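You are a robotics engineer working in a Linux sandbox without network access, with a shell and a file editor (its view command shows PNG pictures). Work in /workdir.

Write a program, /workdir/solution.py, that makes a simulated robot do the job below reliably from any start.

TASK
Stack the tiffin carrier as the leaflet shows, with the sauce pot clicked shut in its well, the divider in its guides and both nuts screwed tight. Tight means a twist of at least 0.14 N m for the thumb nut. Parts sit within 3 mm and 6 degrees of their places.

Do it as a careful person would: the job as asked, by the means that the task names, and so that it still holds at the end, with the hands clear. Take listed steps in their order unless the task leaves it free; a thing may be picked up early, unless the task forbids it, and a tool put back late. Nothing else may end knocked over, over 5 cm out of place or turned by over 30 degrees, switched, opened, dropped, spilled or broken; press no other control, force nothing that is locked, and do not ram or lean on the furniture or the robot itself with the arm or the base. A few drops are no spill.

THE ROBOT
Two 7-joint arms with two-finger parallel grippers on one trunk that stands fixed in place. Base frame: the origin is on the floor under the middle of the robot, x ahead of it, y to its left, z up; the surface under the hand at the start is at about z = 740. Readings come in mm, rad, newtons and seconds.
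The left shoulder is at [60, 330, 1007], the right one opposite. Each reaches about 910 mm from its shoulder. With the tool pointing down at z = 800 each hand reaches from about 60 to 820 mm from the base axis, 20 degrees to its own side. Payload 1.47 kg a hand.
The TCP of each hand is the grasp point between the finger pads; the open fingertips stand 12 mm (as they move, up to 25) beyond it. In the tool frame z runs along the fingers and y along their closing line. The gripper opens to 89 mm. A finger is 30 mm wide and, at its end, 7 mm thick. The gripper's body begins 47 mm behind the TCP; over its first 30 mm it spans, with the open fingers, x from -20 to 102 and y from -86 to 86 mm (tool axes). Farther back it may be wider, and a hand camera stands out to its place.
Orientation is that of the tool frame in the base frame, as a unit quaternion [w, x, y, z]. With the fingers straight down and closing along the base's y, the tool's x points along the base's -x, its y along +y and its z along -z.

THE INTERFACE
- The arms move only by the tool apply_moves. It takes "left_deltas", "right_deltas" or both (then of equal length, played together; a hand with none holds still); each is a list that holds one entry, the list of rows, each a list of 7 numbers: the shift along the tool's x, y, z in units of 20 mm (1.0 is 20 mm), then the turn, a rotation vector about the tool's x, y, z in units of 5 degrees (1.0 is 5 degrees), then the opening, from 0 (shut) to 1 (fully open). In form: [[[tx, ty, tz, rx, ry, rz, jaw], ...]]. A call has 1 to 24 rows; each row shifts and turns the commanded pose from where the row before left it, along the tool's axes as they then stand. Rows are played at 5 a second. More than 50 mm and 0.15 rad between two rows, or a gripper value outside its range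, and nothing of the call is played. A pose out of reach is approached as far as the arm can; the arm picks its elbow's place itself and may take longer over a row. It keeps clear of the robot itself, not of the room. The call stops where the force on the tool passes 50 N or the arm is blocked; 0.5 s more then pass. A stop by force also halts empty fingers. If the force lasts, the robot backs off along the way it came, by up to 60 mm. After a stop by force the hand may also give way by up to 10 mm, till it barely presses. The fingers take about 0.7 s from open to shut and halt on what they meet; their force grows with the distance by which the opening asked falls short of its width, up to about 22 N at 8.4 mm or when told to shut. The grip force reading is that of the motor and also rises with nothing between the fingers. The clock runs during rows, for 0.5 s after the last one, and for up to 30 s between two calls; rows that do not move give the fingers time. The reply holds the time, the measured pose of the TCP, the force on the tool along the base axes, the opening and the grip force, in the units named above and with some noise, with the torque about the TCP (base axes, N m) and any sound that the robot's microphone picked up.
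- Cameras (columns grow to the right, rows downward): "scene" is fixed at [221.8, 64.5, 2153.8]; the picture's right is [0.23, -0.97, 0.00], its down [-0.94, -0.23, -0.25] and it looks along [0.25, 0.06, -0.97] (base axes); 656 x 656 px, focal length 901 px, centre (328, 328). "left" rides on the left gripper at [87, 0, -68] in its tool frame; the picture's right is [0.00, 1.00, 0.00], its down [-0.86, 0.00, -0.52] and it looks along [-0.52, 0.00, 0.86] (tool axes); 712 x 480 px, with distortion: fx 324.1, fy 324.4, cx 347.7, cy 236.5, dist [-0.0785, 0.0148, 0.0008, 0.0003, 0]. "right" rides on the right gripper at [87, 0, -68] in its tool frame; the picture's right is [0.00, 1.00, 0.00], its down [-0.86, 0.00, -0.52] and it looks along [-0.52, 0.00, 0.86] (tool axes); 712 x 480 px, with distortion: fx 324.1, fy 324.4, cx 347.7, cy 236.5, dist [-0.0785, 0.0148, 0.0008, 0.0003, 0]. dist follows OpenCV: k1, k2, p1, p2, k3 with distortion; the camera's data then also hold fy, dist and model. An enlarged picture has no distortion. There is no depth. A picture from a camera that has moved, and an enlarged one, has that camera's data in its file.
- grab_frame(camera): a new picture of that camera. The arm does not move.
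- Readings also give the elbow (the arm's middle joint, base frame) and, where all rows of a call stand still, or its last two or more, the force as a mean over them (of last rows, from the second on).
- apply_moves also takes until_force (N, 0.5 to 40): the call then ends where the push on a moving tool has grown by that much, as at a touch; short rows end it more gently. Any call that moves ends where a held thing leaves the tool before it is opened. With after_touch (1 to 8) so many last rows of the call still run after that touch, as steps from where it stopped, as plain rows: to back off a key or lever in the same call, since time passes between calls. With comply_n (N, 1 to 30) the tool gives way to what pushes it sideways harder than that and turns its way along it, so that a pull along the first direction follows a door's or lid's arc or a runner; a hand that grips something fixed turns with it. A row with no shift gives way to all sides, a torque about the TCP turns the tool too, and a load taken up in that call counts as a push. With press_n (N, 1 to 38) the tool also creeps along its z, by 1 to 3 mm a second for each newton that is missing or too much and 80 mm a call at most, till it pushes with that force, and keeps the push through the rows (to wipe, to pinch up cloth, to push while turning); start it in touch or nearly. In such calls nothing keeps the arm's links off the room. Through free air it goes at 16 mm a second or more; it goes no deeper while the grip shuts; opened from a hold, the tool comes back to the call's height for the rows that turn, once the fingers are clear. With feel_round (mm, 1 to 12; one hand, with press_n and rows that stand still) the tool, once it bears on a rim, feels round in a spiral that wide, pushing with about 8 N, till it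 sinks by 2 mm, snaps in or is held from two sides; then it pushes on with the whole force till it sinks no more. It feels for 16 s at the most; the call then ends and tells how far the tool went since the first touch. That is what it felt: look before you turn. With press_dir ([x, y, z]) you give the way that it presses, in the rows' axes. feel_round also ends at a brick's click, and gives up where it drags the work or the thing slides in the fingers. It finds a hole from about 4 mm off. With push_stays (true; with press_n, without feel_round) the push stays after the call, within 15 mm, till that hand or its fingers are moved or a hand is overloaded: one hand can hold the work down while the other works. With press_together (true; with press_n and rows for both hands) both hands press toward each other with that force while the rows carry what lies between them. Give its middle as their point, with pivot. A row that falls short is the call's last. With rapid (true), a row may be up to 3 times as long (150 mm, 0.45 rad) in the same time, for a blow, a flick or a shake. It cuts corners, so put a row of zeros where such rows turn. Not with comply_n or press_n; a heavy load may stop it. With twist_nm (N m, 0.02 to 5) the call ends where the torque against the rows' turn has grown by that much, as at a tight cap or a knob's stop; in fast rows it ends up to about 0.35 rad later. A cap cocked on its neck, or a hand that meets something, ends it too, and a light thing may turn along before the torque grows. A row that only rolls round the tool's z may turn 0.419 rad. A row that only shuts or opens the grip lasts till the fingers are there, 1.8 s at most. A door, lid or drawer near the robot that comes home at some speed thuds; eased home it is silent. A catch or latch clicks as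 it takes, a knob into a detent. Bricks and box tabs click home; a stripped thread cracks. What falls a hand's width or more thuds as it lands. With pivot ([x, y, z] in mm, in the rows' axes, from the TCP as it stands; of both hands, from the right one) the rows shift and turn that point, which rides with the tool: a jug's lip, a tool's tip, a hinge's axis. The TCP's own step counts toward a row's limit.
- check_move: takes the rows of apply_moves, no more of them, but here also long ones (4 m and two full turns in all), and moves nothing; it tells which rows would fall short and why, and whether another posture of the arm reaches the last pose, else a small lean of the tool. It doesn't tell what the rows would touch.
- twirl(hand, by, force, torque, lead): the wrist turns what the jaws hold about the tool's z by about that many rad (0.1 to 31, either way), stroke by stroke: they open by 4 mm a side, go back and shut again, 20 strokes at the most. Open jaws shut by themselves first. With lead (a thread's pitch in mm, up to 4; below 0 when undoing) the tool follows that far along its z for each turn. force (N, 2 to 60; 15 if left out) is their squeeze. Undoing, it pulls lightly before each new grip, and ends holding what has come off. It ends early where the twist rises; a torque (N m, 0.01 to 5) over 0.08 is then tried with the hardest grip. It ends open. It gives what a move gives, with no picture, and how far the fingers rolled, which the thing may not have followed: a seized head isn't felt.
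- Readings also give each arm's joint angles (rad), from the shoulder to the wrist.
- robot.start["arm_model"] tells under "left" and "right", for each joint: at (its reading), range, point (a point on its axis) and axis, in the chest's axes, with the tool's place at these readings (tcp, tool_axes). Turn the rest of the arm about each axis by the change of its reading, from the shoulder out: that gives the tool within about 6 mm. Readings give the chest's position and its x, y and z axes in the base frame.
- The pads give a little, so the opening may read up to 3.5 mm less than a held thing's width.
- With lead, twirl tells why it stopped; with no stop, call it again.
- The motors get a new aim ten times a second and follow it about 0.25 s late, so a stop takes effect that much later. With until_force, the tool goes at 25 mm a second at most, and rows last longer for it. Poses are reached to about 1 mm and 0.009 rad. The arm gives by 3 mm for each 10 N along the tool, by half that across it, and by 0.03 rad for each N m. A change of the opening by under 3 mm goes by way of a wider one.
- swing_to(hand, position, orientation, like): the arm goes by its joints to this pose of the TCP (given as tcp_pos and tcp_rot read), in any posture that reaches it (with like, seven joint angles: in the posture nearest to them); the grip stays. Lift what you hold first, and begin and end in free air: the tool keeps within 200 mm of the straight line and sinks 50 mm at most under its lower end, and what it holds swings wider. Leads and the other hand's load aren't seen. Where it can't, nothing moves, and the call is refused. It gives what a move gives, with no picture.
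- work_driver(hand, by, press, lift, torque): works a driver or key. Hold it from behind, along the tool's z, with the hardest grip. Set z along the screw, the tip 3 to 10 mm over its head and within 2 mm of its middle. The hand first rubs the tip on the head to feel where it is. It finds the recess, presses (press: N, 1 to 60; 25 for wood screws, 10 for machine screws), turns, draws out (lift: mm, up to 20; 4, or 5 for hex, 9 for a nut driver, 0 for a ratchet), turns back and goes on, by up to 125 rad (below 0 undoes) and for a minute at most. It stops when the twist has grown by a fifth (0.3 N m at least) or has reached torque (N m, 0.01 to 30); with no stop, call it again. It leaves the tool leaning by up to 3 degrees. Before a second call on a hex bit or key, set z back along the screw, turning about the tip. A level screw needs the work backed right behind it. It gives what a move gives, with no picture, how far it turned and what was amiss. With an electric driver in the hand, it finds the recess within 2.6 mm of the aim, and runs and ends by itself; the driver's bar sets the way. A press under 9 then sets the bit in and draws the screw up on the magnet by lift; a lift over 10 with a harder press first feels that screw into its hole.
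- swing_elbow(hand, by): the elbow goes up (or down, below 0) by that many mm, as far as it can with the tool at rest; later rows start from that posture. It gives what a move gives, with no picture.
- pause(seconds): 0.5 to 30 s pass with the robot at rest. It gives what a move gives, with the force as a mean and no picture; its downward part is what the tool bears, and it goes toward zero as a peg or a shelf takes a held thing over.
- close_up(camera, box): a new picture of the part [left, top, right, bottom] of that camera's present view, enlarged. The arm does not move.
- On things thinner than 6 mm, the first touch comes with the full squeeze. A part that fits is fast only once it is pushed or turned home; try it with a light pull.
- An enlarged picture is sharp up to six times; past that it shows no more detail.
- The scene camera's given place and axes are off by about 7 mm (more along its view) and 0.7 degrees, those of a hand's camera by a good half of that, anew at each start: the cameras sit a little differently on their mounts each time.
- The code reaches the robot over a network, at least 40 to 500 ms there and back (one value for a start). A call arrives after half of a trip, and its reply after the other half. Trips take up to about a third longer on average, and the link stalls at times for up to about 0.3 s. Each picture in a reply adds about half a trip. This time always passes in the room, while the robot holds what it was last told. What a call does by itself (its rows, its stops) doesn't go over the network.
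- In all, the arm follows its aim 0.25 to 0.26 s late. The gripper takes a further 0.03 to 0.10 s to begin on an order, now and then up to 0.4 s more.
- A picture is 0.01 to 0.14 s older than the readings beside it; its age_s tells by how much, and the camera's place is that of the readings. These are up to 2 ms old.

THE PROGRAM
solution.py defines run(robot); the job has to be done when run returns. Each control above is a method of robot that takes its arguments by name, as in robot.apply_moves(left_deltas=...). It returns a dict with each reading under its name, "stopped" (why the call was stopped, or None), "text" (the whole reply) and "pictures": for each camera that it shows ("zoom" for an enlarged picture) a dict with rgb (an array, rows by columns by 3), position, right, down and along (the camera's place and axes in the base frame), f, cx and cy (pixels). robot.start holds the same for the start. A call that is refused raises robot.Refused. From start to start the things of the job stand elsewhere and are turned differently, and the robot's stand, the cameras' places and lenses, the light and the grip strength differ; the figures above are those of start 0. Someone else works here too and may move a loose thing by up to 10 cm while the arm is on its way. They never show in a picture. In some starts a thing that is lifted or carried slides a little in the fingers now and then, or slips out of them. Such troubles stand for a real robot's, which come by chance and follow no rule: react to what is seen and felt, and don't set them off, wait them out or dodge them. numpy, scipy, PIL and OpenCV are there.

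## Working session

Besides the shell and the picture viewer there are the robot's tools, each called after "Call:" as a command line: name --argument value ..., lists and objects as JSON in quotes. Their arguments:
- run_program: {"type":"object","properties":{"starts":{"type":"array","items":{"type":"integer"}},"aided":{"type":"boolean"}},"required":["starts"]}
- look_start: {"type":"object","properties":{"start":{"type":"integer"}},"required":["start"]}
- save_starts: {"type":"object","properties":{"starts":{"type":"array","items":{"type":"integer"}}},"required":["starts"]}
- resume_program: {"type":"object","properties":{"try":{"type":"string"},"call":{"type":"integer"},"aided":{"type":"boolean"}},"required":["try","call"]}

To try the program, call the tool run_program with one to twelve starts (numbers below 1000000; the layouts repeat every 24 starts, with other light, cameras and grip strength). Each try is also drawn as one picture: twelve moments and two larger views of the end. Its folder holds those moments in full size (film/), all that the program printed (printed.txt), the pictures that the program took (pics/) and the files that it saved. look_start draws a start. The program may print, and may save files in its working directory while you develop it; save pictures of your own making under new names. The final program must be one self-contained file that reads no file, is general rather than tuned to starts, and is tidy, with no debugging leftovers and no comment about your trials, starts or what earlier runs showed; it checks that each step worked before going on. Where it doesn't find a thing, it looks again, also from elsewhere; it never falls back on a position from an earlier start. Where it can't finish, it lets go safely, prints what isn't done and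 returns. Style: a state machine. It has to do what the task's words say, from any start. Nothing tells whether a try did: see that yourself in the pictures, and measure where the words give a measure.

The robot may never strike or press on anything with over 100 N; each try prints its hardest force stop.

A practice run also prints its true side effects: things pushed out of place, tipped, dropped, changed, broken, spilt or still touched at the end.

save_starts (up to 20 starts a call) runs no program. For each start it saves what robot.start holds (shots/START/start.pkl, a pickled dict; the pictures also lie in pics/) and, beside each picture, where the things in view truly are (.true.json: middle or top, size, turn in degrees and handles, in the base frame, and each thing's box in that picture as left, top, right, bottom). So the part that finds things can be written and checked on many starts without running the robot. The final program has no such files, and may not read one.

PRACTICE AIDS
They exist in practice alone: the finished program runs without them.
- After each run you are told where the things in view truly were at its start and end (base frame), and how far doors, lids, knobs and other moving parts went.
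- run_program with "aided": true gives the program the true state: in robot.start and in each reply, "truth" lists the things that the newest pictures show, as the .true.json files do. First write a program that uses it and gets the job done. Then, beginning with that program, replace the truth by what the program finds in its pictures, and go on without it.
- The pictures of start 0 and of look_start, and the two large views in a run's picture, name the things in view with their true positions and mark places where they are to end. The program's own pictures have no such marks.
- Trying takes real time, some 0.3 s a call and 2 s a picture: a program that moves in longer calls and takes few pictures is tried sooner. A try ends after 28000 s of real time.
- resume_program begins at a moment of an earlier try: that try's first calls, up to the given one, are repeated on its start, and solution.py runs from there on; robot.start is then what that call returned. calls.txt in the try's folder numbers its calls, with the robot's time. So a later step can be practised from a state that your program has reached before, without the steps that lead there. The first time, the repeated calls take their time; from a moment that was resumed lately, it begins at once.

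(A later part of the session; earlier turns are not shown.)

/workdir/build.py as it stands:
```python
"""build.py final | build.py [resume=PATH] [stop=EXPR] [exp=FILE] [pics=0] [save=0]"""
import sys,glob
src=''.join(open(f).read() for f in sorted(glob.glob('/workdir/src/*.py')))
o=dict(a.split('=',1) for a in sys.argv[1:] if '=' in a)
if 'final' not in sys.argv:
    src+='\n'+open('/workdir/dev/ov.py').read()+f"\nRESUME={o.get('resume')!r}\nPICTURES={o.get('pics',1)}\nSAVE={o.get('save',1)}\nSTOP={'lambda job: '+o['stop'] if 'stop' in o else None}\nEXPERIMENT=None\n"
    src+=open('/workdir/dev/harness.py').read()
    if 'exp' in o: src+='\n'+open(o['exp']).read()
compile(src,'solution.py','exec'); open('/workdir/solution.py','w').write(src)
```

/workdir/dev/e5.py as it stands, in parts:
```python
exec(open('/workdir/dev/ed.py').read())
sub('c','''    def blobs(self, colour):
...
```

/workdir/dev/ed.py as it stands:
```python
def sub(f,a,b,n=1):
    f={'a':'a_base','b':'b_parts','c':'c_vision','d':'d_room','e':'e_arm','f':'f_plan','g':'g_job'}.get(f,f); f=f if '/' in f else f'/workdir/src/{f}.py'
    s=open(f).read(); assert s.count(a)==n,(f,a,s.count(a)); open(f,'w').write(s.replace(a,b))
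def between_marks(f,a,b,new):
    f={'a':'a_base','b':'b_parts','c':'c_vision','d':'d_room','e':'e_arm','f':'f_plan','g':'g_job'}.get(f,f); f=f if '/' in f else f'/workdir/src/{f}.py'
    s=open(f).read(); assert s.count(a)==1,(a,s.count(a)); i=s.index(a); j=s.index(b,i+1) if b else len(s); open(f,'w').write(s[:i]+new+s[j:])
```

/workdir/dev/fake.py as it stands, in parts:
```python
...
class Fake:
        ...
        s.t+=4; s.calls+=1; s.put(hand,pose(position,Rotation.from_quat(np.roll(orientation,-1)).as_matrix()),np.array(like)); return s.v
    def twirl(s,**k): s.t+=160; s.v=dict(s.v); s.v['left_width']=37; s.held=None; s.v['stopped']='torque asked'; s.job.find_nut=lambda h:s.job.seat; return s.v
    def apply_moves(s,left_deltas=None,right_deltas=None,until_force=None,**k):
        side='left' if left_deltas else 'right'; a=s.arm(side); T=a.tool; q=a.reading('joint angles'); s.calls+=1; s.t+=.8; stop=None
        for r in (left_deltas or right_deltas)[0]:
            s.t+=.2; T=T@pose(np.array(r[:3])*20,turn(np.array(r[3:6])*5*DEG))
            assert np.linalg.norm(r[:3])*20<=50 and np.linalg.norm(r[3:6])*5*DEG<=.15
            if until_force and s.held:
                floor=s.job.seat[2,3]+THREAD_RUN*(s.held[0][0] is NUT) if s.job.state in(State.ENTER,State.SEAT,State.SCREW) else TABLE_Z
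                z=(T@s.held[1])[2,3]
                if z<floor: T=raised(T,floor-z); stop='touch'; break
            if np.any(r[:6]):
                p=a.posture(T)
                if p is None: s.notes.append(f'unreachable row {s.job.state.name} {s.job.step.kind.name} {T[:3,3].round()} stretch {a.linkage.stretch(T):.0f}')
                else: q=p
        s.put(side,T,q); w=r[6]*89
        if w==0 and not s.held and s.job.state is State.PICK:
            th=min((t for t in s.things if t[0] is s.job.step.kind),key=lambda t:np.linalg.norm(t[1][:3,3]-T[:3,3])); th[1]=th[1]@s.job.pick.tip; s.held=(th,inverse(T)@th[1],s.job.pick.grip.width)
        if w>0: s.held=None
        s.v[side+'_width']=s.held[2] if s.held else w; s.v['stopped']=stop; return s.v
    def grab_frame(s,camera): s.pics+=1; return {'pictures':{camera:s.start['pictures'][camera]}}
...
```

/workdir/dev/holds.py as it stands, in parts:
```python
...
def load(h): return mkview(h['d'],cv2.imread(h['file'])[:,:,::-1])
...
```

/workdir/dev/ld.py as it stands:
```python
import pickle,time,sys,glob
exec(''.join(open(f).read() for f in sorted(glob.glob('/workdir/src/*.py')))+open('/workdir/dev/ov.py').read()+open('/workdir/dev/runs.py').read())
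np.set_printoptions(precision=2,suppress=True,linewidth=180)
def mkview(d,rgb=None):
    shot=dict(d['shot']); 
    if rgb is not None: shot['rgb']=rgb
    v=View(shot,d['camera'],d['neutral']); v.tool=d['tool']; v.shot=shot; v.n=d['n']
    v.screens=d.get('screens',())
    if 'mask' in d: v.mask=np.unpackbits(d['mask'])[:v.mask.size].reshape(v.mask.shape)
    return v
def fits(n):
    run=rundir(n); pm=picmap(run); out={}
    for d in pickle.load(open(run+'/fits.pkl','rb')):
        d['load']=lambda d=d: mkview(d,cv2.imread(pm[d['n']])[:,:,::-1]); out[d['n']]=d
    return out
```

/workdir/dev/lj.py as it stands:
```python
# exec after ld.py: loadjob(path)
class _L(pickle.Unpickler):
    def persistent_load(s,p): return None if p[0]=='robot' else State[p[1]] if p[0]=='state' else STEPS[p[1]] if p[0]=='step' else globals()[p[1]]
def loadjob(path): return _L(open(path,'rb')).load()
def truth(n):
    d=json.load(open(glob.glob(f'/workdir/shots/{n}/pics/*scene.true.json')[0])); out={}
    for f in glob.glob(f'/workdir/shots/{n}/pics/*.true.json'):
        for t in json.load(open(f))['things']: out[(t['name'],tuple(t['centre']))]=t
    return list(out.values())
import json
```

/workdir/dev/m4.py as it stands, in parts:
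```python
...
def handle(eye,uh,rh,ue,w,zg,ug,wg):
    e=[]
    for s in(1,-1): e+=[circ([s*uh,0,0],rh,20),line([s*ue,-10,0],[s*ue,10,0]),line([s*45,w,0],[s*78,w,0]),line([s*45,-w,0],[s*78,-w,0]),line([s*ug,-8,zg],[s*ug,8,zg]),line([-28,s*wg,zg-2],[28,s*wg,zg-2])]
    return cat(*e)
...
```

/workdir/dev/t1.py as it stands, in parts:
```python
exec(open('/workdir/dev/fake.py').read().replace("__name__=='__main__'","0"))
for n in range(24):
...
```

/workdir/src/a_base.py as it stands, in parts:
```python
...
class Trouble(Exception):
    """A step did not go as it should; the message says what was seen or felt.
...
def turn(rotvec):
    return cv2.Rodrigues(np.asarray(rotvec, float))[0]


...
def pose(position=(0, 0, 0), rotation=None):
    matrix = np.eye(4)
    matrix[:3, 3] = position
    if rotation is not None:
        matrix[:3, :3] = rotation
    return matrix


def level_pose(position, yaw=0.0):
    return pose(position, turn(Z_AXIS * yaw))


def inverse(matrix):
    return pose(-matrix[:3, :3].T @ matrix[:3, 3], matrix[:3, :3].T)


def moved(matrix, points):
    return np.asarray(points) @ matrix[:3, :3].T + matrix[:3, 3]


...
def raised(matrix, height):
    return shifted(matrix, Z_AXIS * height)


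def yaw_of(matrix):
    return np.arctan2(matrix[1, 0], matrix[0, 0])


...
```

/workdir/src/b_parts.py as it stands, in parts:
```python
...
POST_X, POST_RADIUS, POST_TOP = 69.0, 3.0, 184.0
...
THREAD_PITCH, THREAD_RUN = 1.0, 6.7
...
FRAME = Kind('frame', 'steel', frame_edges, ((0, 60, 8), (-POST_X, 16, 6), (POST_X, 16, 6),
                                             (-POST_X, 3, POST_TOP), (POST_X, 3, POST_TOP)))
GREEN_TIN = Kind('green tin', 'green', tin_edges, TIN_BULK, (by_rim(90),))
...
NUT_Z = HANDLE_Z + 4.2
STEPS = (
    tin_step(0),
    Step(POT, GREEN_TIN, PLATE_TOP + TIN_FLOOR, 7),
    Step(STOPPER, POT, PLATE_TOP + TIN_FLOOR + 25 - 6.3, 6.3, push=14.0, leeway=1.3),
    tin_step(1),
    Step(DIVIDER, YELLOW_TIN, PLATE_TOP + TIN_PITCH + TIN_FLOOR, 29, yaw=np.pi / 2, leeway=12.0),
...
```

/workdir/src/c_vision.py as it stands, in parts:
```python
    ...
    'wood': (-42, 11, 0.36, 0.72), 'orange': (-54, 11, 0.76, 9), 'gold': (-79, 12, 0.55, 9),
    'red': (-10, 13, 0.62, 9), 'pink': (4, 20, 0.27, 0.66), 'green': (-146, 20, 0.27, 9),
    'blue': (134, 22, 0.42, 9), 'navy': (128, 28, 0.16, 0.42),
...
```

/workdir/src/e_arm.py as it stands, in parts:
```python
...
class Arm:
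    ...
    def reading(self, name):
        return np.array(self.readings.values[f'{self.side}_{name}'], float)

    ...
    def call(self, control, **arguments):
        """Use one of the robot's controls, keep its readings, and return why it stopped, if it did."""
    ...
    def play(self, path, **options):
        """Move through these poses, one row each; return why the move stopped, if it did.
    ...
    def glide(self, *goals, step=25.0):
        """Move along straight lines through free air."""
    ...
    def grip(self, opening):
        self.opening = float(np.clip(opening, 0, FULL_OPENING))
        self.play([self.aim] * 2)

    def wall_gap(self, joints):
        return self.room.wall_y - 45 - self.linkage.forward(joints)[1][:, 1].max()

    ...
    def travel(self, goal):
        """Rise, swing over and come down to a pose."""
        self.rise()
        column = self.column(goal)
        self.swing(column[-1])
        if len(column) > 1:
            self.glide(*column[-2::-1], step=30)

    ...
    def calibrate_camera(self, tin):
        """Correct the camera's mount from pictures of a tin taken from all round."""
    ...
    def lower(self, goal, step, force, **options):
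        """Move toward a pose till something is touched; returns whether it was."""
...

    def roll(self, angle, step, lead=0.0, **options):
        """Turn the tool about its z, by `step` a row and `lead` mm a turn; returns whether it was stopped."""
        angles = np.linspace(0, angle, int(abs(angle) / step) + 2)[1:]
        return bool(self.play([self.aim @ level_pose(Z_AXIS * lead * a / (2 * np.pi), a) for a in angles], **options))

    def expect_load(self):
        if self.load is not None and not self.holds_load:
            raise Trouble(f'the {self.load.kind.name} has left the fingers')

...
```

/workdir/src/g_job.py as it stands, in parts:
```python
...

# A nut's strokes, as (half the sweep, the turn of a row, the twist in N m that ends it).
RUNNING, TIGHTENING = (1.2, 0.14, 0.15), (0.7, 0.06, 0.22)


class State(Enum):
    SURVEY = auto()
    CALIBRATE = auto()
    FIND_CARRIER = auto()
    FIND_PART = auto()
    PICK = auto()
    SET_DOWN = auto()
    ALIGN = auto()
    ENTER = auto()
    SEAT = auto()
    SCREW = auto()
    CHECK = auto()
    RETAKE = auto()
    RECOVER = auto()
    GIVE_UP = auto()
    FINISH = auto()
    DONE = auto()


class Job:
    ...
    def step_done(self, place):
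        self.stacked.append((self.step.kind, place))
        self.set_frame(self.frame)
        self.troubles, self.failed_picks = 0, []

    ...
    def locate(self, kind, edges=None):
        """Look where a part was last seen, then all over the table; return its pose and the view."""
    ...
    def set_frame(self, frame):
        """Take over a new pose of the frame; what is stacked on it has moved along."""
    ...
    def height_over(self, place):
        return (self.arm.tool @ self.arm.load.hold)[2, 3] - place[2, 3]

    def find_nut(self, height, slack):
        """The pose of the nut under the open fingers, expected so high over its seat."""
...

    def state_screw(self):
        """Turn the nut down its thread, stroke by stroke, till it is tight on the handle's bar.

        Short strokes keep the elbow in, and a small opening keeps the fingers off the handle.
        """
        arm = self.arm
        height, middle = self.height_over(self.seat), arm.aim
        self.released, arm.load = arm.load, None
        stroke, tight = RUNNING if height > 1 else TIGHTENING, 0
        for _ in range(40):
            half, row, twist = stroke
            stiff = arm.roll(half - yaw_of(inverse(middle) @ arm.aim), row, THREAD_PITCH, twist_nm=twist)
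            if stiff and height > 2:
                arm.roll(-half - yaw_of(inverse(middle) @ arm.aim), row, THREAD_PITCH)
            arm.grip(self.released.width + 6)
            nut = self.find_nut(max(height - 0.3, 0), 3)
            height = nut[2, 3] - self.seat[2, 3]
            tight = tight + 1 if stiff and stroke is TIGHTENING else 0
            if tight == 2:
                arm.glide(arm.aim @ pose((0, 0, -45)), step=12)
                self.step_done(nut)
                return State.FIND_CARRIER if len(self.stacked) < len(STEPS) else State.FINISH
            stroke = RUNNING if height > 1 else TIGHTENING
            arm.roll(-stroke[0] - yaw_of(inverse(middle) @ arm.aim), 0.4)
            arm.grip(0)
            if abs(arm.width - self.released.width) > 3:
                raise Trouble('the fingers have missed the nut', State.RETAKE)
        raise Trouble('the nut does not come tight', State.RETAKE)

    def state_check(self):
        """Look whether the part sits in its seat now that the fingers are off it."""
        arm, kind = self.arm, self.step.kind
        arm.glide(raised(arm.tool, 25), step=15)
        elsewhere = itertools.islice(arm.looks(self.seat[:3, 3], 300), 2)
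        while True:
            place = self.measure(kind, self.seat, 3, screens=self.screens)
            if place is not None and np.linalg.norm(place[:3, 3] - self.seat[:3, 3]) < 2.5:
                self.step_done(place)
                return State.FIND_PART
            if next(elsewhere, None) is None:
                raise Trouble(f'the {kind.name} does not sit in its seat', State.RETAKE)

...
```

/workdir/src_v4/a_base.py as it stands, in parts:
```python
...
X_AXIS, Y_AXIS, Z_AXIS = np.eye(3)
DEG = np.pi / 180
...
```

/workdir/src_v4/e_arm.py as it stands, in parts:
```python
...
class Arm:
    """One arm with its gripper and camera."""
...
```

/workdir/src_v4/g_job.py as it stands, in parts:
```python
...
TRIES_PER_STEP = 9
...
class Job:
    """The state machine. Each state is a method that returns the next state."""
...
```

```bash
cd /workdir && cat > dev/e6.py <<'E'
exec(open('/workdir/dev/ed.py').read())
sub('c',"'red': (-10, 13, 0.62, 9)","'red': (-10, 15, 0.5, 9)")
between_marks('e','    def roll(self','    def expect_load','''    def roll(self, middle, angle, row, lead=0.0, **options):
        """Turn the tool about its z till it stands at `angle` to the pose `middle`.

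        It turns by `row` a row and advances by `lead` mm a turn. Returns whether it was stopped.
        """
        rest = angle - yaw_of(inverse(middle) @ self.aim)
        angles = np.linspace(0, rest, int(abs(rest) / row) + 2)[1:]
        return bool(self.play([self.aim @ level_pose(Z_AXIS * lead * a / (2 * np.pi), a) for a in angles], **options))

''')
between_marks('g',"\n# A nut's strokes",'\nclass State','''STROKES_PER_TRY = 40


@dataclass(frozen=True)
class Stroke:
    """One turn of a nut: half its sweep, the turn of a row, and the twist in N m that ends it."""
    half: float
    row: float
    twist: float


RUNNING, TIGHTENING = Stroke(1.2, 0.14, 0.15), Stroke(0.7, 0.06, 0.22)

''')
between_marks('g','    def state_screw(self','    def state_check','''    def state_screw(self):
        """Turn the nut down its thread, stroke by stroke, till it is tight on the handle's bar.

        Short strokes keep the elbow in, and a small opening keeps the fingers off the handle.
        """
        arm = self.arm
        height, middle = self.height_over(self.seat), arm.aim
        self.released, arm.load = arm.load, None
        stroke, stiff = RUNNING if height > 1 else TIGHTENING, 0
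        for _ in range(STROKES_PER_TRY):
            stopped = arm.roll(middle, stroke.half, stroke.row, THREAD_PITCH, twist_nm=stroke.twist)
            stiff = stiff + 1 if stopped else 0
            if stopped and height > 2:
                arm.roll(middle, -stroke.half, stroke.row, THREAD_PITCH)
            arm.grip(self.released.width + 6)
            nut = self.find_nut(max(height - 0.3, 0), 3)
            height = nut[2, 3] - self.seat[2, 3]
            if stiff > 1 and stroke is TIGHTENING:
                arm.glide(arm.aim @ pose((0, 0, -45)), step=12)
                self.step_done(nut)
                return State.FIND_CARRIER if len(self.stacked) < len(STEPS) else State.FINISH
            if stiff > 3:
                raise Trouble('the nut jams on its thread', State.RETAKE)
            stroke = TIGHTENING if height < (2 if stopped else 1) else RUNNING
            arm.roll(middle, -stroke.half, 0.4)
            arm.grip(0)
            if abs(arm.width - self.released.width) > 3:
                raise Trouble('the fingers have missed the nut', State.RETAKE)
        raise Trouble('the nut does not come tight', State.RETAKE)

''')
F='/workdir/dev/fake.py'
sub(F,"    def twirl(s,**k): s.t+=160; s.v=dict(s.v); s.v['left_width']=37; s.held=None; s.v['stopped']='torque asked'; s.job.find_nut=lambda h:s.job.seat; return s.v\n","")
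sub(F,"assert np.linalg.norm(r[:3])*20<=50 and np.linalg.norm(r[3:6])*5*DEG<=.15","assert np.linalg.norm(r[:3])*20<=50 and np.linalg.norm(r[3:6])*5*DEG<=(.15 if any(r[:5]) else .419),r\n            if 'twist_nm' in k and (T@s.job.released.hold)[2,3]<s.job.seat[2,3]: stop='twist'; break")
sub(F,"s.v[side+'_width']=s.held[2] if s.held else w;","s.v[side+'_width']=s.held[2] if s.held else max(w,25*(s.job.state is State.SCREW));")
E
python3 dev/e6.py; cat > dev/x6.py <<'E'
# practice only: log the posture during the strokes, and measure the nuts' breakaway twist at the end
_roll=Arm.roll
def roll(a,middle,angle,row,lead=0.0,**o):
    r=_roll(a,middle,angle,row,lead,**o); q=a.reading('joint angles')
    print('   Q',q,'wall',round(a.wall_gap(q)),'roll',round(yaw_of(inverse(middle)@a.tool),2)); return r
Arm.roll=roll
_fin=Job.state_finish
def twist(arm,n=3):
    v=[]
    for _ in range(n): arm.call('pause',seconds=0.5); v.append(arm.reading('ft_torque')[2])
    return np.mean(v)
def finish(job):
    arm=job.arm
    if len(job.stacked)==len(STEPS) and not hasattr(job,'tested'):
        job.tested=1; job.set_frame(job.locate(FRAME,job.carrier_edges)[0]); load=job.released; yaw=yaw_of(job.seat)
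        for x in (-POST_X,POST_X):
            job.seat=level_pose(moved(job.frame,[x,0,NUT_Z]),yaw); arm.grip(33); arm.travel(raised(job.seat,35)@inverse(load.hold))
            nut=job.find_nut(0,6); arm.lower(nut@inverse(load.hold),3,4); arm.grip(0); m=arm.aim; out=[]
            for a in np.arange(1,9)*-0.02:
                _roll(arm,m,a,0.03); out.append(f'{yaw_of(inverse(m)@arm.tool):.3f}:{twist(arm):.2f}')
            print('!! UNDO',x,*out); out=[]
            for a in np.arange(-7,12)*0.02:
                _roll(arm,m,a,0.03); out.append(f'{yaw_of(inverse(m)@arm.tool):.3f}:{twist(arm):.2f}')
            print('!! REDO',x,*out)
            arm.grip(31); arm.glide(arm.aim@pose((0,0,-45)),step=12); job.set_frame(job.locate(FRAME,job.carrier_edges)[0])
    return _fin(job)
Job.state_finish=finish
E
(python3 dev/fake.py 0 1 2 3 4 5 6 7 8 9 10 11 > /tmp/f1.txt 2>&1 &) ; python3 dev/fake.py 12 13 14 15 16 17 18 19 20 21 22 23 > /tmp/f2.txt 2>&1; sleep 20; cat /tmp/f1.txt /tmp/f2.txt | cut -c1-200
```

```text
0 done 10 t1352 calls 685 pics 180 cpu 35 sauce pot:l20Rg13 lid:r10Rg37 handle:r10Rg27
1 done 10 t1294 calls 657 pics 175 cpu 28 divider:l10g6 lid:l20Rg41 handle:r20Rg38 nut:l0g8
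2 done 10 t1308 calls 661 pics 175 cpu 29 divider:l10g33 handle:r30Rg44 nut:l50Rg6
       unreachable row PICK nut [801.  19. 788.] stretch 590
       unreachable row PICK nut [805.  20. 784.] stretch 594
       unreachable row PICK nut [809.  20. 781.] stretch 598
       unreachable row PICK nut [813.  20. 778.] stretch 601
3 done 10 t1313 calls 662 pics 176 cpu 33 lid:r0Rg67 handle:r30Rg26
4 done 10 t1297 calls 658 pics 175 cpu 37 handle:r10Rg25 nut:l20Rg14
5 done 10 t1357 calls 686 pics 181 cpu 39 divider:l21s6g27 lid:r10Rg28 handle:r50Rg18 nut:l10Rg8
6 done 10 t1307 calls 661 pics 175 cpu 34 lid:r10Rg49 handle:r30Rg42
7 done 10 t1292 calls 655 pics 174 cpu 28 stopper:l10Rg25 divider:l30g7 handle:r20Rg27
8 done 10 t1304 calls 659 pics 175 cpu 28 divider:l10g7 lid:r0Rg43 handle:r30Rg79
9 done 10 t1381 calls 691 pics 181 cpu 36 stopper:r0Rg36 divider:l2s2g30 lid:r10Rg35 handle:r30Rg91
10 done 10 t1258 calls 633 pics 169 cpu 30 divider:l20s2g11 handle:r30Rg43
11 done 10 t1352 calls 687 pics 183 cpu 35 stopper:l20Rg6 divider:l10g8 lid:r0Rg41 handle:r30Rg44 nut:l0g6
12 done 10 t1302 calls 658 pics 175 cpu 32 divider:l12s12g26 lid:r0Rg42 handle:r50Rg63
13 done 10 t1307 calls 661 pics 175 cpu 28 handle:r10Rg75 nut:l20Rg30
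14 done 10 t1300 calls 658 pics 175 cpu 29 divider:l10g41 lid:r0Rg43 handle:r20Rg60
15 done 10 t1310 calls 662 pics 176 cpu 33 divider:l20g22 handle:r0Rg18 nut:l10Rg5
16 done 10 t1310 calls 663 pics 177 cpu 36 divider:l30s2g17 lid:r0Rg25 handle:r10Rg27
       unreachable row ALIGN green tin [ 708.  180. 1012.] stretch 640
17 done 10 t1354 calls 685 pics 181 cpu 37 stopper:l10Rg18 divider:l6s6g26 lid:r10Rg32 handle:r0Rg67
18 done 10 t1229 calls 628 pics 170 cpu 34 divider:l10g23 handle:r20Rg73
19 done 10 t1354 calls 686 pics 181 cpu 36 lid:l10Rg46 handle:r20Rg29 nut:l20Rg5
20 done 10 t1294 calls 658 pics 176 cpu 27 divider:l31s6g5 lid:r20Rg48 handle:r0Rg26
21 done 10 t1342 calls 683 pics 181 cpu 38 divider:l2s2g44 lid:r10Rg53 handle:r0Rg91 nut:l40Rg14
22 done 10 t1280 calls 654 pics 175 cpu 35 handle:r0Rg21 nut:l10Rg4
23 done 10 t1308 calls 659 pics 175 cpu 31 divider:l10g5 lid:r10Rg42 handle:r0Rg98
```

```bash
cd /workdir && cat > dev/x5.py <<'E'
exec(open('/workdir/dev/x6.py').read())
ALL=STEPS; STROKES_PER_TRY=11; TRIES_PER_STEP=2
def cal(job):
    global STEPS
    job.left.calibrate_camera(job.locate(GREEN_TIN)[0]); job.right.camera.calibrated=True
    STEPS=(max(ALL[-2:],key=lambda s:moved(job.frame,[s.x,0,0])[1]),)
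    return State.FIND_CARRIER
Job.state_calibrate=cal
SAVE=0
E
python3 - <<'E'
s=open('/workdir/dev/x5.py').read().replace("exec(open('/workdir/dev/x6.py').read())",open('/workdir/dev/x6.py').read()); open('/workdir/dev/x5b.py','w').write(s)
E
python3 build.py exp=dev/x5b.py
```

```text
(no output)
```

Call:
run_program --starts '[23,1]'

```text
start 23: the program ran to its end; ended at 449 s after 250 calls; force stops 0; side effects: none; picture: runs/019_start23/film.png
truly, at the start (base frame, mm): tiffin frame middle [639.0, 145.0, 832.0], turned 92.0 degrees; green tiffin tin middle [515.0, 366.0, 762.0], turned -47.0 degrees; yellow tiffin tin middle [711.0, 359.0, 762.0], turned -91.0 degrees; pink tiffin tin middle [565.0, -56.0, 762.0], turned -87.0 degrees; divider middle [763.0, 167.0, 761.0], turned -65.0 degrees; sauce pot middle [474.0, 97.0, 752.0], turned -19.0 degrees; tiffin lid middle [717.0, -44.0, 752.0], turned -61.0 degrees; tiffin handle middle [721.0, -172.0, 761.0], turned 176.0 degrees; sauce pot stopper middle [417.0, 205.0, 747.0], turned -12.0 degrees; thumb nut middle [367.0, 93.0, 748.0], turned -33.0 degrees; thumb nut middle [529.0, 229.0, 748.0], turned -136.0 degrees; pink hood middle [560.0, -255.0, 763.0], turned -90.0 degrees
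truly, at the end (base frame, mm): tiffin frame middle [650.0, 146.0, 832.0], turned 100.0 degrees; green tiffin tin middle [526.0, 389.0, 762.0], turned -21.0 degrees; yellow tiffin tin middle [771.0, 372.0, 762.0], turned -71.0 degrees; pink tiffin tin middle [565.0, -56.0, 762.0], turned -87.0 degrees; divider middle [778.0, 85.0, 761.0], turned 15.0 degrees; sauce pot middle [474.0, 97.0, 752.0], turned -19.0 degrees; tiffin lid middle [717.0, -44.0, 752.0], turned -61.0 degrees; tiffin handle middle [721.0, -172.0, 761.0], turned 176.0 degrees; sauce pot stopper middle [417.0, 205.0, 747.0], turned -12.0 degrees; thumb nut middle [367.0, 93.0, 748.0], turned -33.0 degrees; thumb nut middle [638.0, 214.0, 908.0], turned -138.0 degrees; pink baby bottle middle [560.0, -425.0, 796.0], turned -90.0 degrees; pink collar middle [560.0, -340.0, 749.0], turned -90.0 degrees
screw the nut does not come tight
screw the nut does not come tight
Not done: the nut

start 1: the program ran to its end; ended at 411 s after 241 calls; force stops 0; side effects: none; picture: runs/019_start1/film.png
truly, at the start (base frame, mm): tiffin frame middle [641.0, 175.0, 832.0], turned -97.0 degrees; green tiffin tin middle [422.0, 373.0, 762.0], turned 34.0 degrees; yellow tiffin tin middle [736.0, 388.0, 762.0], turned -107.0 degrees; pink tiffin tin middle [495.0, -118.0, 762.0], turned 130.0 degrees; divider middle [766.0, 188.0, 761.0], turned -86.0 degrees; sauce pot middle [404.0, 157.0, 752.0], turned 170.0 degrees; tiffin lid middle [751.0, 0.0, 752.0], turned -95.0 degrees; tiffin handle middle [790.0, -143.0, 761.0], turned -1.0 degrees; sauce pot stopper middle [423.0, 46.0, 747.0], turned -160.0 degrees; thumb nut middle [617.0, 11.0, 748.0], turned 87.0 degrees; thumb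 nut middle [531.0, 155.0, 748.0], turned -166.0 degrees; pink hood middle [560.0, -255.0, 763.0], turned -90.0 degrees; teal hood middle [645.0, -255.0, 763.0], turned -90.0 degrees; pink collar middle [560.0, -340.0, 749.0], turned -90.0 degrees; yellow hood middle [730.0, -255.0, 763.0], turned -90.0 degrees; teal collar middle [645.0, -340.0, 749.0], turned -90.0 degrees
truly, at the end (base frame, mm): tiffin frame middle [628.0, 179.0, 832.0], turned -108.0 degrees; green tiffin tin middle [422.0, 373.0, 762.0], turned 34.0 degrees; yellow tiffin tin middle [792.0, 396.0, 762.0], turned -87.0 degrees; pink tiffin tin middle [495.0, -118.0, 762.0], turned 130.0 degrees; divider middle [762.0, 86.0, 761.0], turned -13.0 degrees; sauce pot middle [404.0, 157.0, 752.0], turned 170.0 degrees; tiffin lid middle [751.0, 0.0, 752.0], turned -95.0 degrees; tiffin handle middle [790.0, -143.0, 761.0], turned -1.0 degrees; sauce pot stopper middle [423.0, 46.0, 747.0], turned -160.0 degrees; thumb nut middle [650.0, 244.0, 908.0], turned 105.0 degrees; thumb nut middle [493.0, 197.0, 748.0], turned -129.0 degrees; pink baby bottle middle [560.0, -425.0, 796.0], turned -90.0 degrees; pink collar middle [560.0, -340.0, 749.0], turned -90.0 degrees
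screw the nut does not come tight
!! slid nut RETAKE [-0.8  0.1  1.2] [ 0.3 -0.  -0. ]
screw the nut does not come tight
Not done: the nut
```

```bash
cd /workdir && sed -n '/state_screw/,$p' runs/019_start23/out.txt | grep -v -E "close_up|pause" | cut -c1-210 | awk 'NR<14 || /twist_nm|find_nut|==|!!|Q /' | sed -e 's/FIT find_nut nut_edges//' -e "s/{'twist_nm'//" | awk '/   Q/{ if (p) print; p=0; next} {p=($0~/: 0\.[12]/); print}' | head -90
```

```text
== state_screw step 0 call 104 real 265
   height 6.7 tilt 0.3 (state_screw)
  #105 165s apply9 l [636.8, 214.3, 937.2] w24.6 F[-0.1, 2.5, -1.8] M[0.06, -0.01, -0.01] : 0.15} 
   Q [ 0.7   0.51 -0.64  1.55  0.31  1.19 -1.16] wall 118 roll 1.2
  #106 167s apply2 l [636.8, 213.9, 937.3] w30.5 F[-0.1, 0.24, -0.46] M[-0.03, 0.03, 0.02]  
  #108 at [636.93 214.14 906.02] yaw 32.0 tilt 0.0 moved [0.84 0.31 0.41] [0. 0. 0.] agree 0.99
  #109 171s apply7 l [636.4, 214.5, 937.0] w30.5 F[0.8, -0.7, 0.0] M[0.0, -0.01, -0.03]  
  #110 172s apply2 l [636.6, 214.4, 937.3] w24.6 F[0.37, 0.1, 0.0] M[-0.01, -0.06, -0.02]  
  #111 176s apply18 l [636.6, 214.8, 936.9] w24.6 F[1.5, 1.2, -0.4] M[-0.01, -0.03, 0.0] : 0.15} 
   Q [ 0.71  0.51 -0.65  1.55  0.32  1.2  -1.17] wall 118 roll 1.2
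  #112 178s apply2 l [636.4, 214.5, 937.0] w30.4 F[0.16, 0.17, -0.08] M[0.03, 0.03, -0.01]  
  #114 at [636.39 215.18 905.56] yaw 32.0 tilt 0.0 moved [-0.54  1.04 -0.16] [0. 0. 0.] agree 1.00
  #117 188s apply18 l [636.3, 214.4, 936.6] w24.9 F[0.5, -2.1, 0.0] M[0.01, -0.12, -0.03] : 0.15} 
   Q [ 0.69  0.5  -0.62  1.55  0.3   1.19 -1.16] wall 115 roll 1.2
  #120 at [636.68 214.25 905.19] yaw 32.0 tilt 0.0 moved [ 0.29 -0.94 -0.06] [0. 0. 0.] agree 0.97
  #123 201s apply18 l [635.8, 213.5, 937.3] w25.2 F[-0.2, 0.8, -0.6] M[0.11, -0.03, -0.01] : 0.15} 
   Q [ 0.71  0.5  -0.64  1.56  0.31  1.19 -1.16] wall 117 roll 1.2
  #126 at [635.09 214.94 904.81] yaw 32.0 tilt 0.0 moved [-1.59  0.69 -0.08] [0. 0. 0.] agree 0.97
  #129 212s apply18 l [637.3, 214.8, 937.1] w24.3 F[0.2, -0.3, -0.2] M[0.02, 0.01, -0.04] : 0.15} 
   Q [ 0.68  0.5  -0.62  1.55  0.3   1.19 -1.16] wall 114 roll 1.2
  #132 at [637.4  214.7  904.27] yaw 32.0 tilt 0.0 moved [ 2.3  -0.23 -0.24] [0. 0. 0.] agree 0.97
  #135 223s apply18 l [636.5, 214.4, 937.0] w24.7 F[-0.3, 1.0, -0.2] M[0.07, -0.14, 0.02] : 0.15} 
   Q [ 0.68  0.5  -0.61  1.55  0.29  1.19 -1.15] wall 114 roll 1.2
  #138 at [636.44 214.4  904.13] yaw 32.0 tilt 0.0 moved [-0.96 -0.3   0.16] [0. 0. 0.] agree 0.98
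  #141 235s apply18 l [636.7, 214.0, 937.2] w24.4 F[-0.3, 0.7, -1.6] M[0.09, -0.07, 0.04] : 0.15} 
   Q [ 0.69  0.5  -0.62  1.55  0.3   1.19 -1.15] wall 115 roll 1.2
  #144 at [636.54 214.88 903.44] yaw 32.0 tilt 0.0 moved [ 0.1   0.48 -0.39] [0. 0. 0.] agree 0.98
  #147 247s apply18 l [636.4, 214.6, 936.8] w24.8 F[-0.5, 1.1, 0.3] M[0.03, 0.02, 0.04] : 0.15} 
   Q [ 0.71  0.51 -0.65  1.55  0.32  1.2  -1.16] wall 119 roll 1.2
  #150 at [636.73 213.87 903.14] yaw 32.0 tilt 0.0 moved [ 0.19 -1.01 -0.01] [0. 0. 0.] agree 0.96
  #153 258s apply18 l [636.3, 214.3, 936.3] w25.0 F[0.5, -0.4, 0.5] M[-0.01, -0.06, -0.01] : 0.15} 
   Q [ 0.69  0.5  -0.62  1.56  0.3   1.19 -1.15] wall 115 roll 1.2
  #156 at [636.11 214.91 902.74] yaw 32.0 tilt 0.0 moved [-0.62  1.04 -0.1 ] [0. 0. 0.] agree 0.98
  #159 268s apply18 l [636.9, 214.3, 936.5] w25.0 F[-0.6, 2.3, 0.6] M[0.0, 0.0, 0.0] : 0.15} 
   Q [ 0.7   0.51 -0.64  1.55  0.31  1.19 -1.16] wall 117 roll 1.2
  #162 at [637.04 213.44 902.38] yaw 32.0 tilt 0.0 moved [ 0.93 -1.48 -0.06] [0. 0. 0.] agree 0.99
  #165 280s apply18 l [637.0, 214.3, 936.8] w24.6 F[0.0, 0.5, 0.0] M[0.0, -0.1, 0.01] : 0.15} 
   Q [ 0.69  0.5  -0.62  1.55  0.3   1.2  -1.16] wall 115 roll 1.2
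  #168 at [636.62 214.98 901.93] yaw 32.0 tilt 0.0 moved [-0.42  1.55 -0.15] [0. 0. 0.] agree 1.00
!! TROUBLE state_screw the nut does not come tight
== state_retake step 0 call 170 real 496
  #176 at [636.48 214.9  902.12] yaw 32.0 tilt 0.0 moved [-0.14 -0.08 -0.43] [0. 0. 0.] agree 0.98
== state_screw step 0 call 180 real 518
  #181 303s apply9 l [636.8, 214.5, 933.3] w24.8 F[-0.1, -0.8, -0.1] M[0.04, 0.0, 0.0] : 0.15} 
   Q [ 0.7   0.5  -0.64  1.57  0.31  1.17 -1.16] wall 117 roll 1.2
  #184 at [636.92 215.13 901.93] yaw 32.0 tilt 0.0 moved [0.44 0.22 0.13] [0. 0. 0.] agree 0.99
  #187 314s apply18 l [636.6, 214.8, 933.7] w24.9 F[-0.4, 1.2, -0.1] M[-0.01, 0.01, 0.01] : 0.15} 
   Q [ 0.72  0.51 -0.67  1.56  0.33  1.19 -1.17] wall 121 roll 1.2
  #190 at [636.82 214.55 901.52] yaw 32.0 tilt 0.0 moved [-0.11 -0.58 -0.11] [0. 0. 0.] agree 0.99
  #193 326s apply18 l [637.7, 214.6, 933.1] w24.3 F[0.6, -0.8, -2.0] M[0.0, -0.05, 0.02] : 0.15} 
   Q [ 0.71  0.51 -0.65  1.56  0.32  1.18 -1.16] wall 119 roll 1.2
  #196 at [637.58 215.54 900.97] yaw 32.0 tilt 0.0 moved [ 0.77  1.   -0.25] [0. 0. 0.] agree 0.98
  #199 338s apply18 l [637.2, 214.3, 933.2] w24.7 F[-0.1, -0.7, -0.7] M[0.0, -0.01, 0.0] : 0.15} 
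   Q [ 0.7   0.51 -0.64  1.56  0.32  1.18 -1.16] wall 118 roll 1.2
  #202 at [637.42 214.63 900.78] yaw 32.0 tilt 0.0 moved [-0.17 -0.91  0.11] [0. 0. 0.] agree 1.00
  #205 350s apply18 l [637.0, 214.5, 933.6] w24.0 F[-0.7, -0.8, -0.7] M[-0.03, 0.01, -0.02] : 0.15} 
   Q [ 0.7   0.5  -0.64  1.57  0.31  1.18 -1.16] wall 117 roll 1.2
  #208 at [636.84 215.33 900.27] yaw 32.0 tilt 0.0 moved [-0.57  0.7  -0.21] [0. 0. 0.] agree 1.00
  #211 360s apply18 l [637.2, 213.5, 933.6] w24.9 F[-0.9, -0.5, 0.8] M[0.0, 0.01, -0.13] : 0.15} stopped in row 13: the torque grew by the amount asked; the commanded pose is now the measured one
   Q [ 0.8   0.55 -0.78  1.56  0.41  1.2  -0.37] wall 136 roll 0.36
  #214 at [637.86 213.48 899.94] yaw 32.0 tilt 0.0 moved [ 1.02 -1.86 -0.04] [0. 0. 0.] agree 1.00
  #217 374s apply24 l [637.9, 213.3, 934.4] w24.9 F[-0.7, -1.0, 0.7] M[0.01, 0.0, 0.11] : 0.22} 
   Q [ 0.75  0.52 -0.7   1.56  0.36  1.19 -0.68] wall 125 roll 0.69
  #220 at [637.63 213.6  900.09] yaw 32.0 tilt 0.0 moved [-0.23  0.12  0.45] [0. 0. 0.] agree 0.99
  #223 389s apply24 l [637.5, 214.1, 933.5] w24.5 F[-1.4, 0.8, -0.3] M[0.02, 0.01, 0.2] : 0.22} 
   Q [ 0.76  0.53 -0.72  1.56  0.37  1.19 -0.69] wall 128 roll 0.69
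  #226 at [636.85 214.78 900.01] yaw 32.0 tilt 0.0 moved [-0.79  1.18  0.22] [0. 0. 0.] agree 0.99
  #229 405s apply24 l [637.6, 214.8, 934.0] w24.3 F[-1.0, 1.2, -0.1] M[0.0, 0.03, 0.18] : 0.22} 
   Q [ 0.75  0.53 -0.7   1.56  0.36  1.19 -0.69] wall 125 roll 0.7
  #232 at [635.92 216.21 900.14] yaw 32.0 tilt 0.0 moved [-0.92  1.43  0.43] [0. 0. 0.] agree 0.98
  #235 420s apply24 l [637.2, 214.3, 934.0] w24.9 F[0.2, 0.2, 0.0] M[0.01, 0.0, 0.12] : 0.22} 
   Q [ 0.75  0.52 -0.7   1.57  0.35  1.18 -0.68] wall 124 roll 0.69
  #238 at [637.27 214.36 900.11] yaw 32.0 tilt 0.0 moved [ 1.35 -1.85  0.27] [0. 0. 0.] agree 0.98
  #241 436s apply24 l [638.8, 213.8, 934.1] w24.3 F[0.7, -0.5, 2.4] M[0.02, 0.04, 0.19] : 0.22} 
   Q [ 0.74  0.52 -0.69  1.56  0.36  1.19 -0.68] wall 124 roll 0.69
  #244 at [639.08 213.68 900.03] yaw 32.0 tilt 0.0 moved [ 1.81 -0.68  0.22] [0. 0. 0.] agree 0.98
!! TROUBLE state_screw the nut does not come tight
== state_give_up step 0 call 246 real 788
== state_finish step 0 call 249 real 793
```

View /workdir/runs/019_start23/film.png

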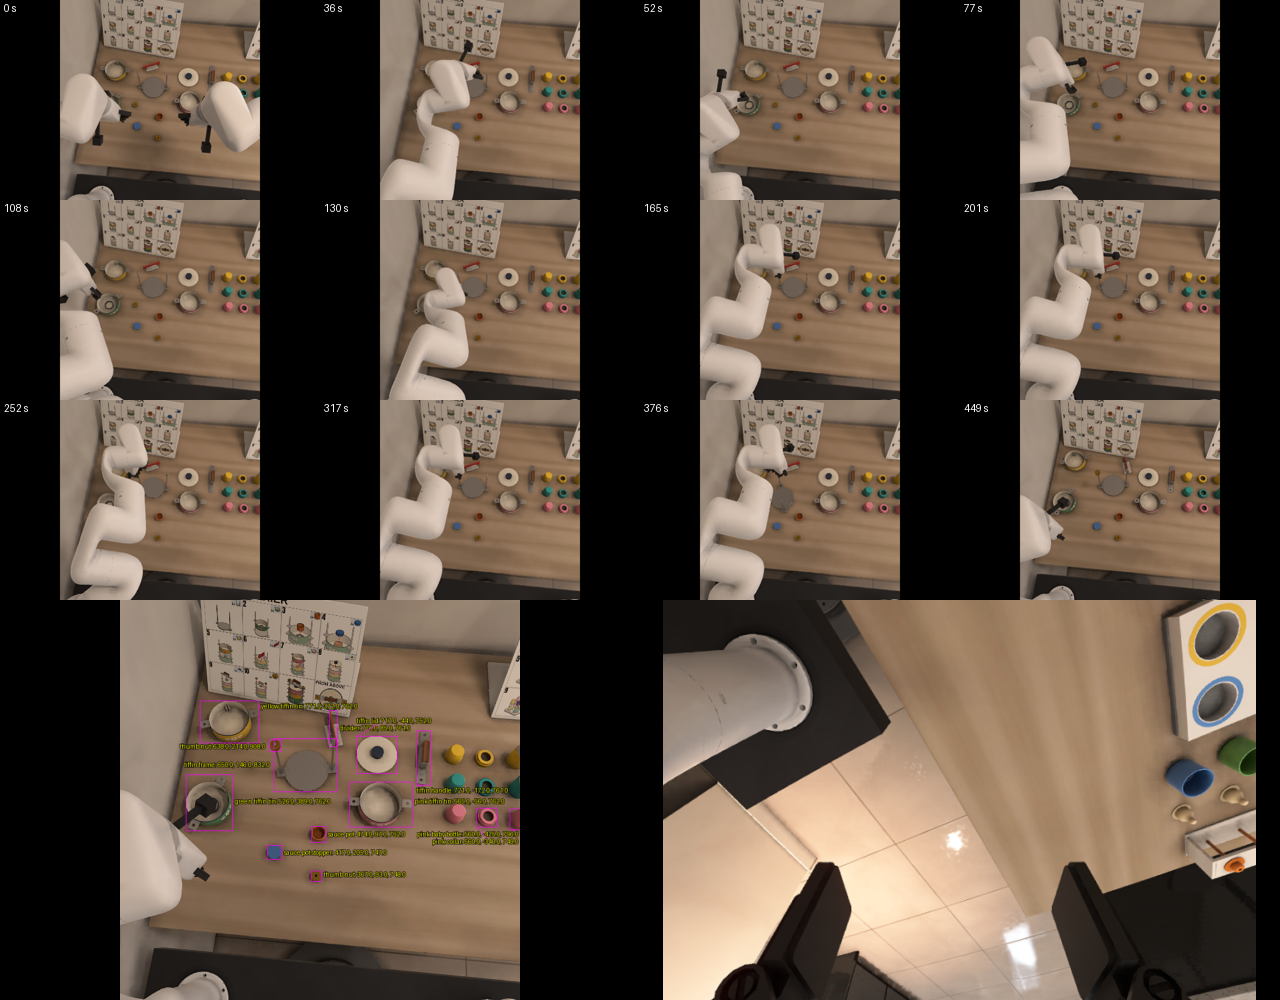

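```bash
cd /workdir && ls && wc -l src/*.py && cat build.py
```

```text
build.py
dev
pics
runs
shots
solution.py
src
src_v1
src_v2
src_v3
src_v4
start0
summ.py
  116 src/a_base.py
  262 src/b_parts.py
  453 src/c_vision.py
  120 src/d_room.py
  417 src/e_arm.py
  163 src/f_plan.py
  511 src/g_job.py
 2042 total
"""build.py final | build.py [resume=PATH] [stop=EXPR] [exp=FILE] [pics=0] [save=0]"""
import sys,glob
src=''.join(open(f).read() for f in sorted(glob.glob('/workdir/src/*.py')))
o=dict(a.split('=',1) for a in sys.argv[1:] if '=' in a)
if 'final' not in sys.argv:
    src+='\n'+open('/workdir/dev/ov.py').read()+f"\nRESUME={o.get('resume')!r}\nPICTURES={o.get('pics',1)}\nSAVE={o.get('save',1)}\nSTOP={'lambda job: '+o['stop'] if 'stop' in o else None}\nEXPERIMENT=None\n"
    src+=open('/workdir/dev/harness.py').read()
    if 'exp' in o: src+='\n'+open(o['exp']).read()
compile(src,'solution.py','exec'); open('/workdir/solution.py','w').write(src)
```

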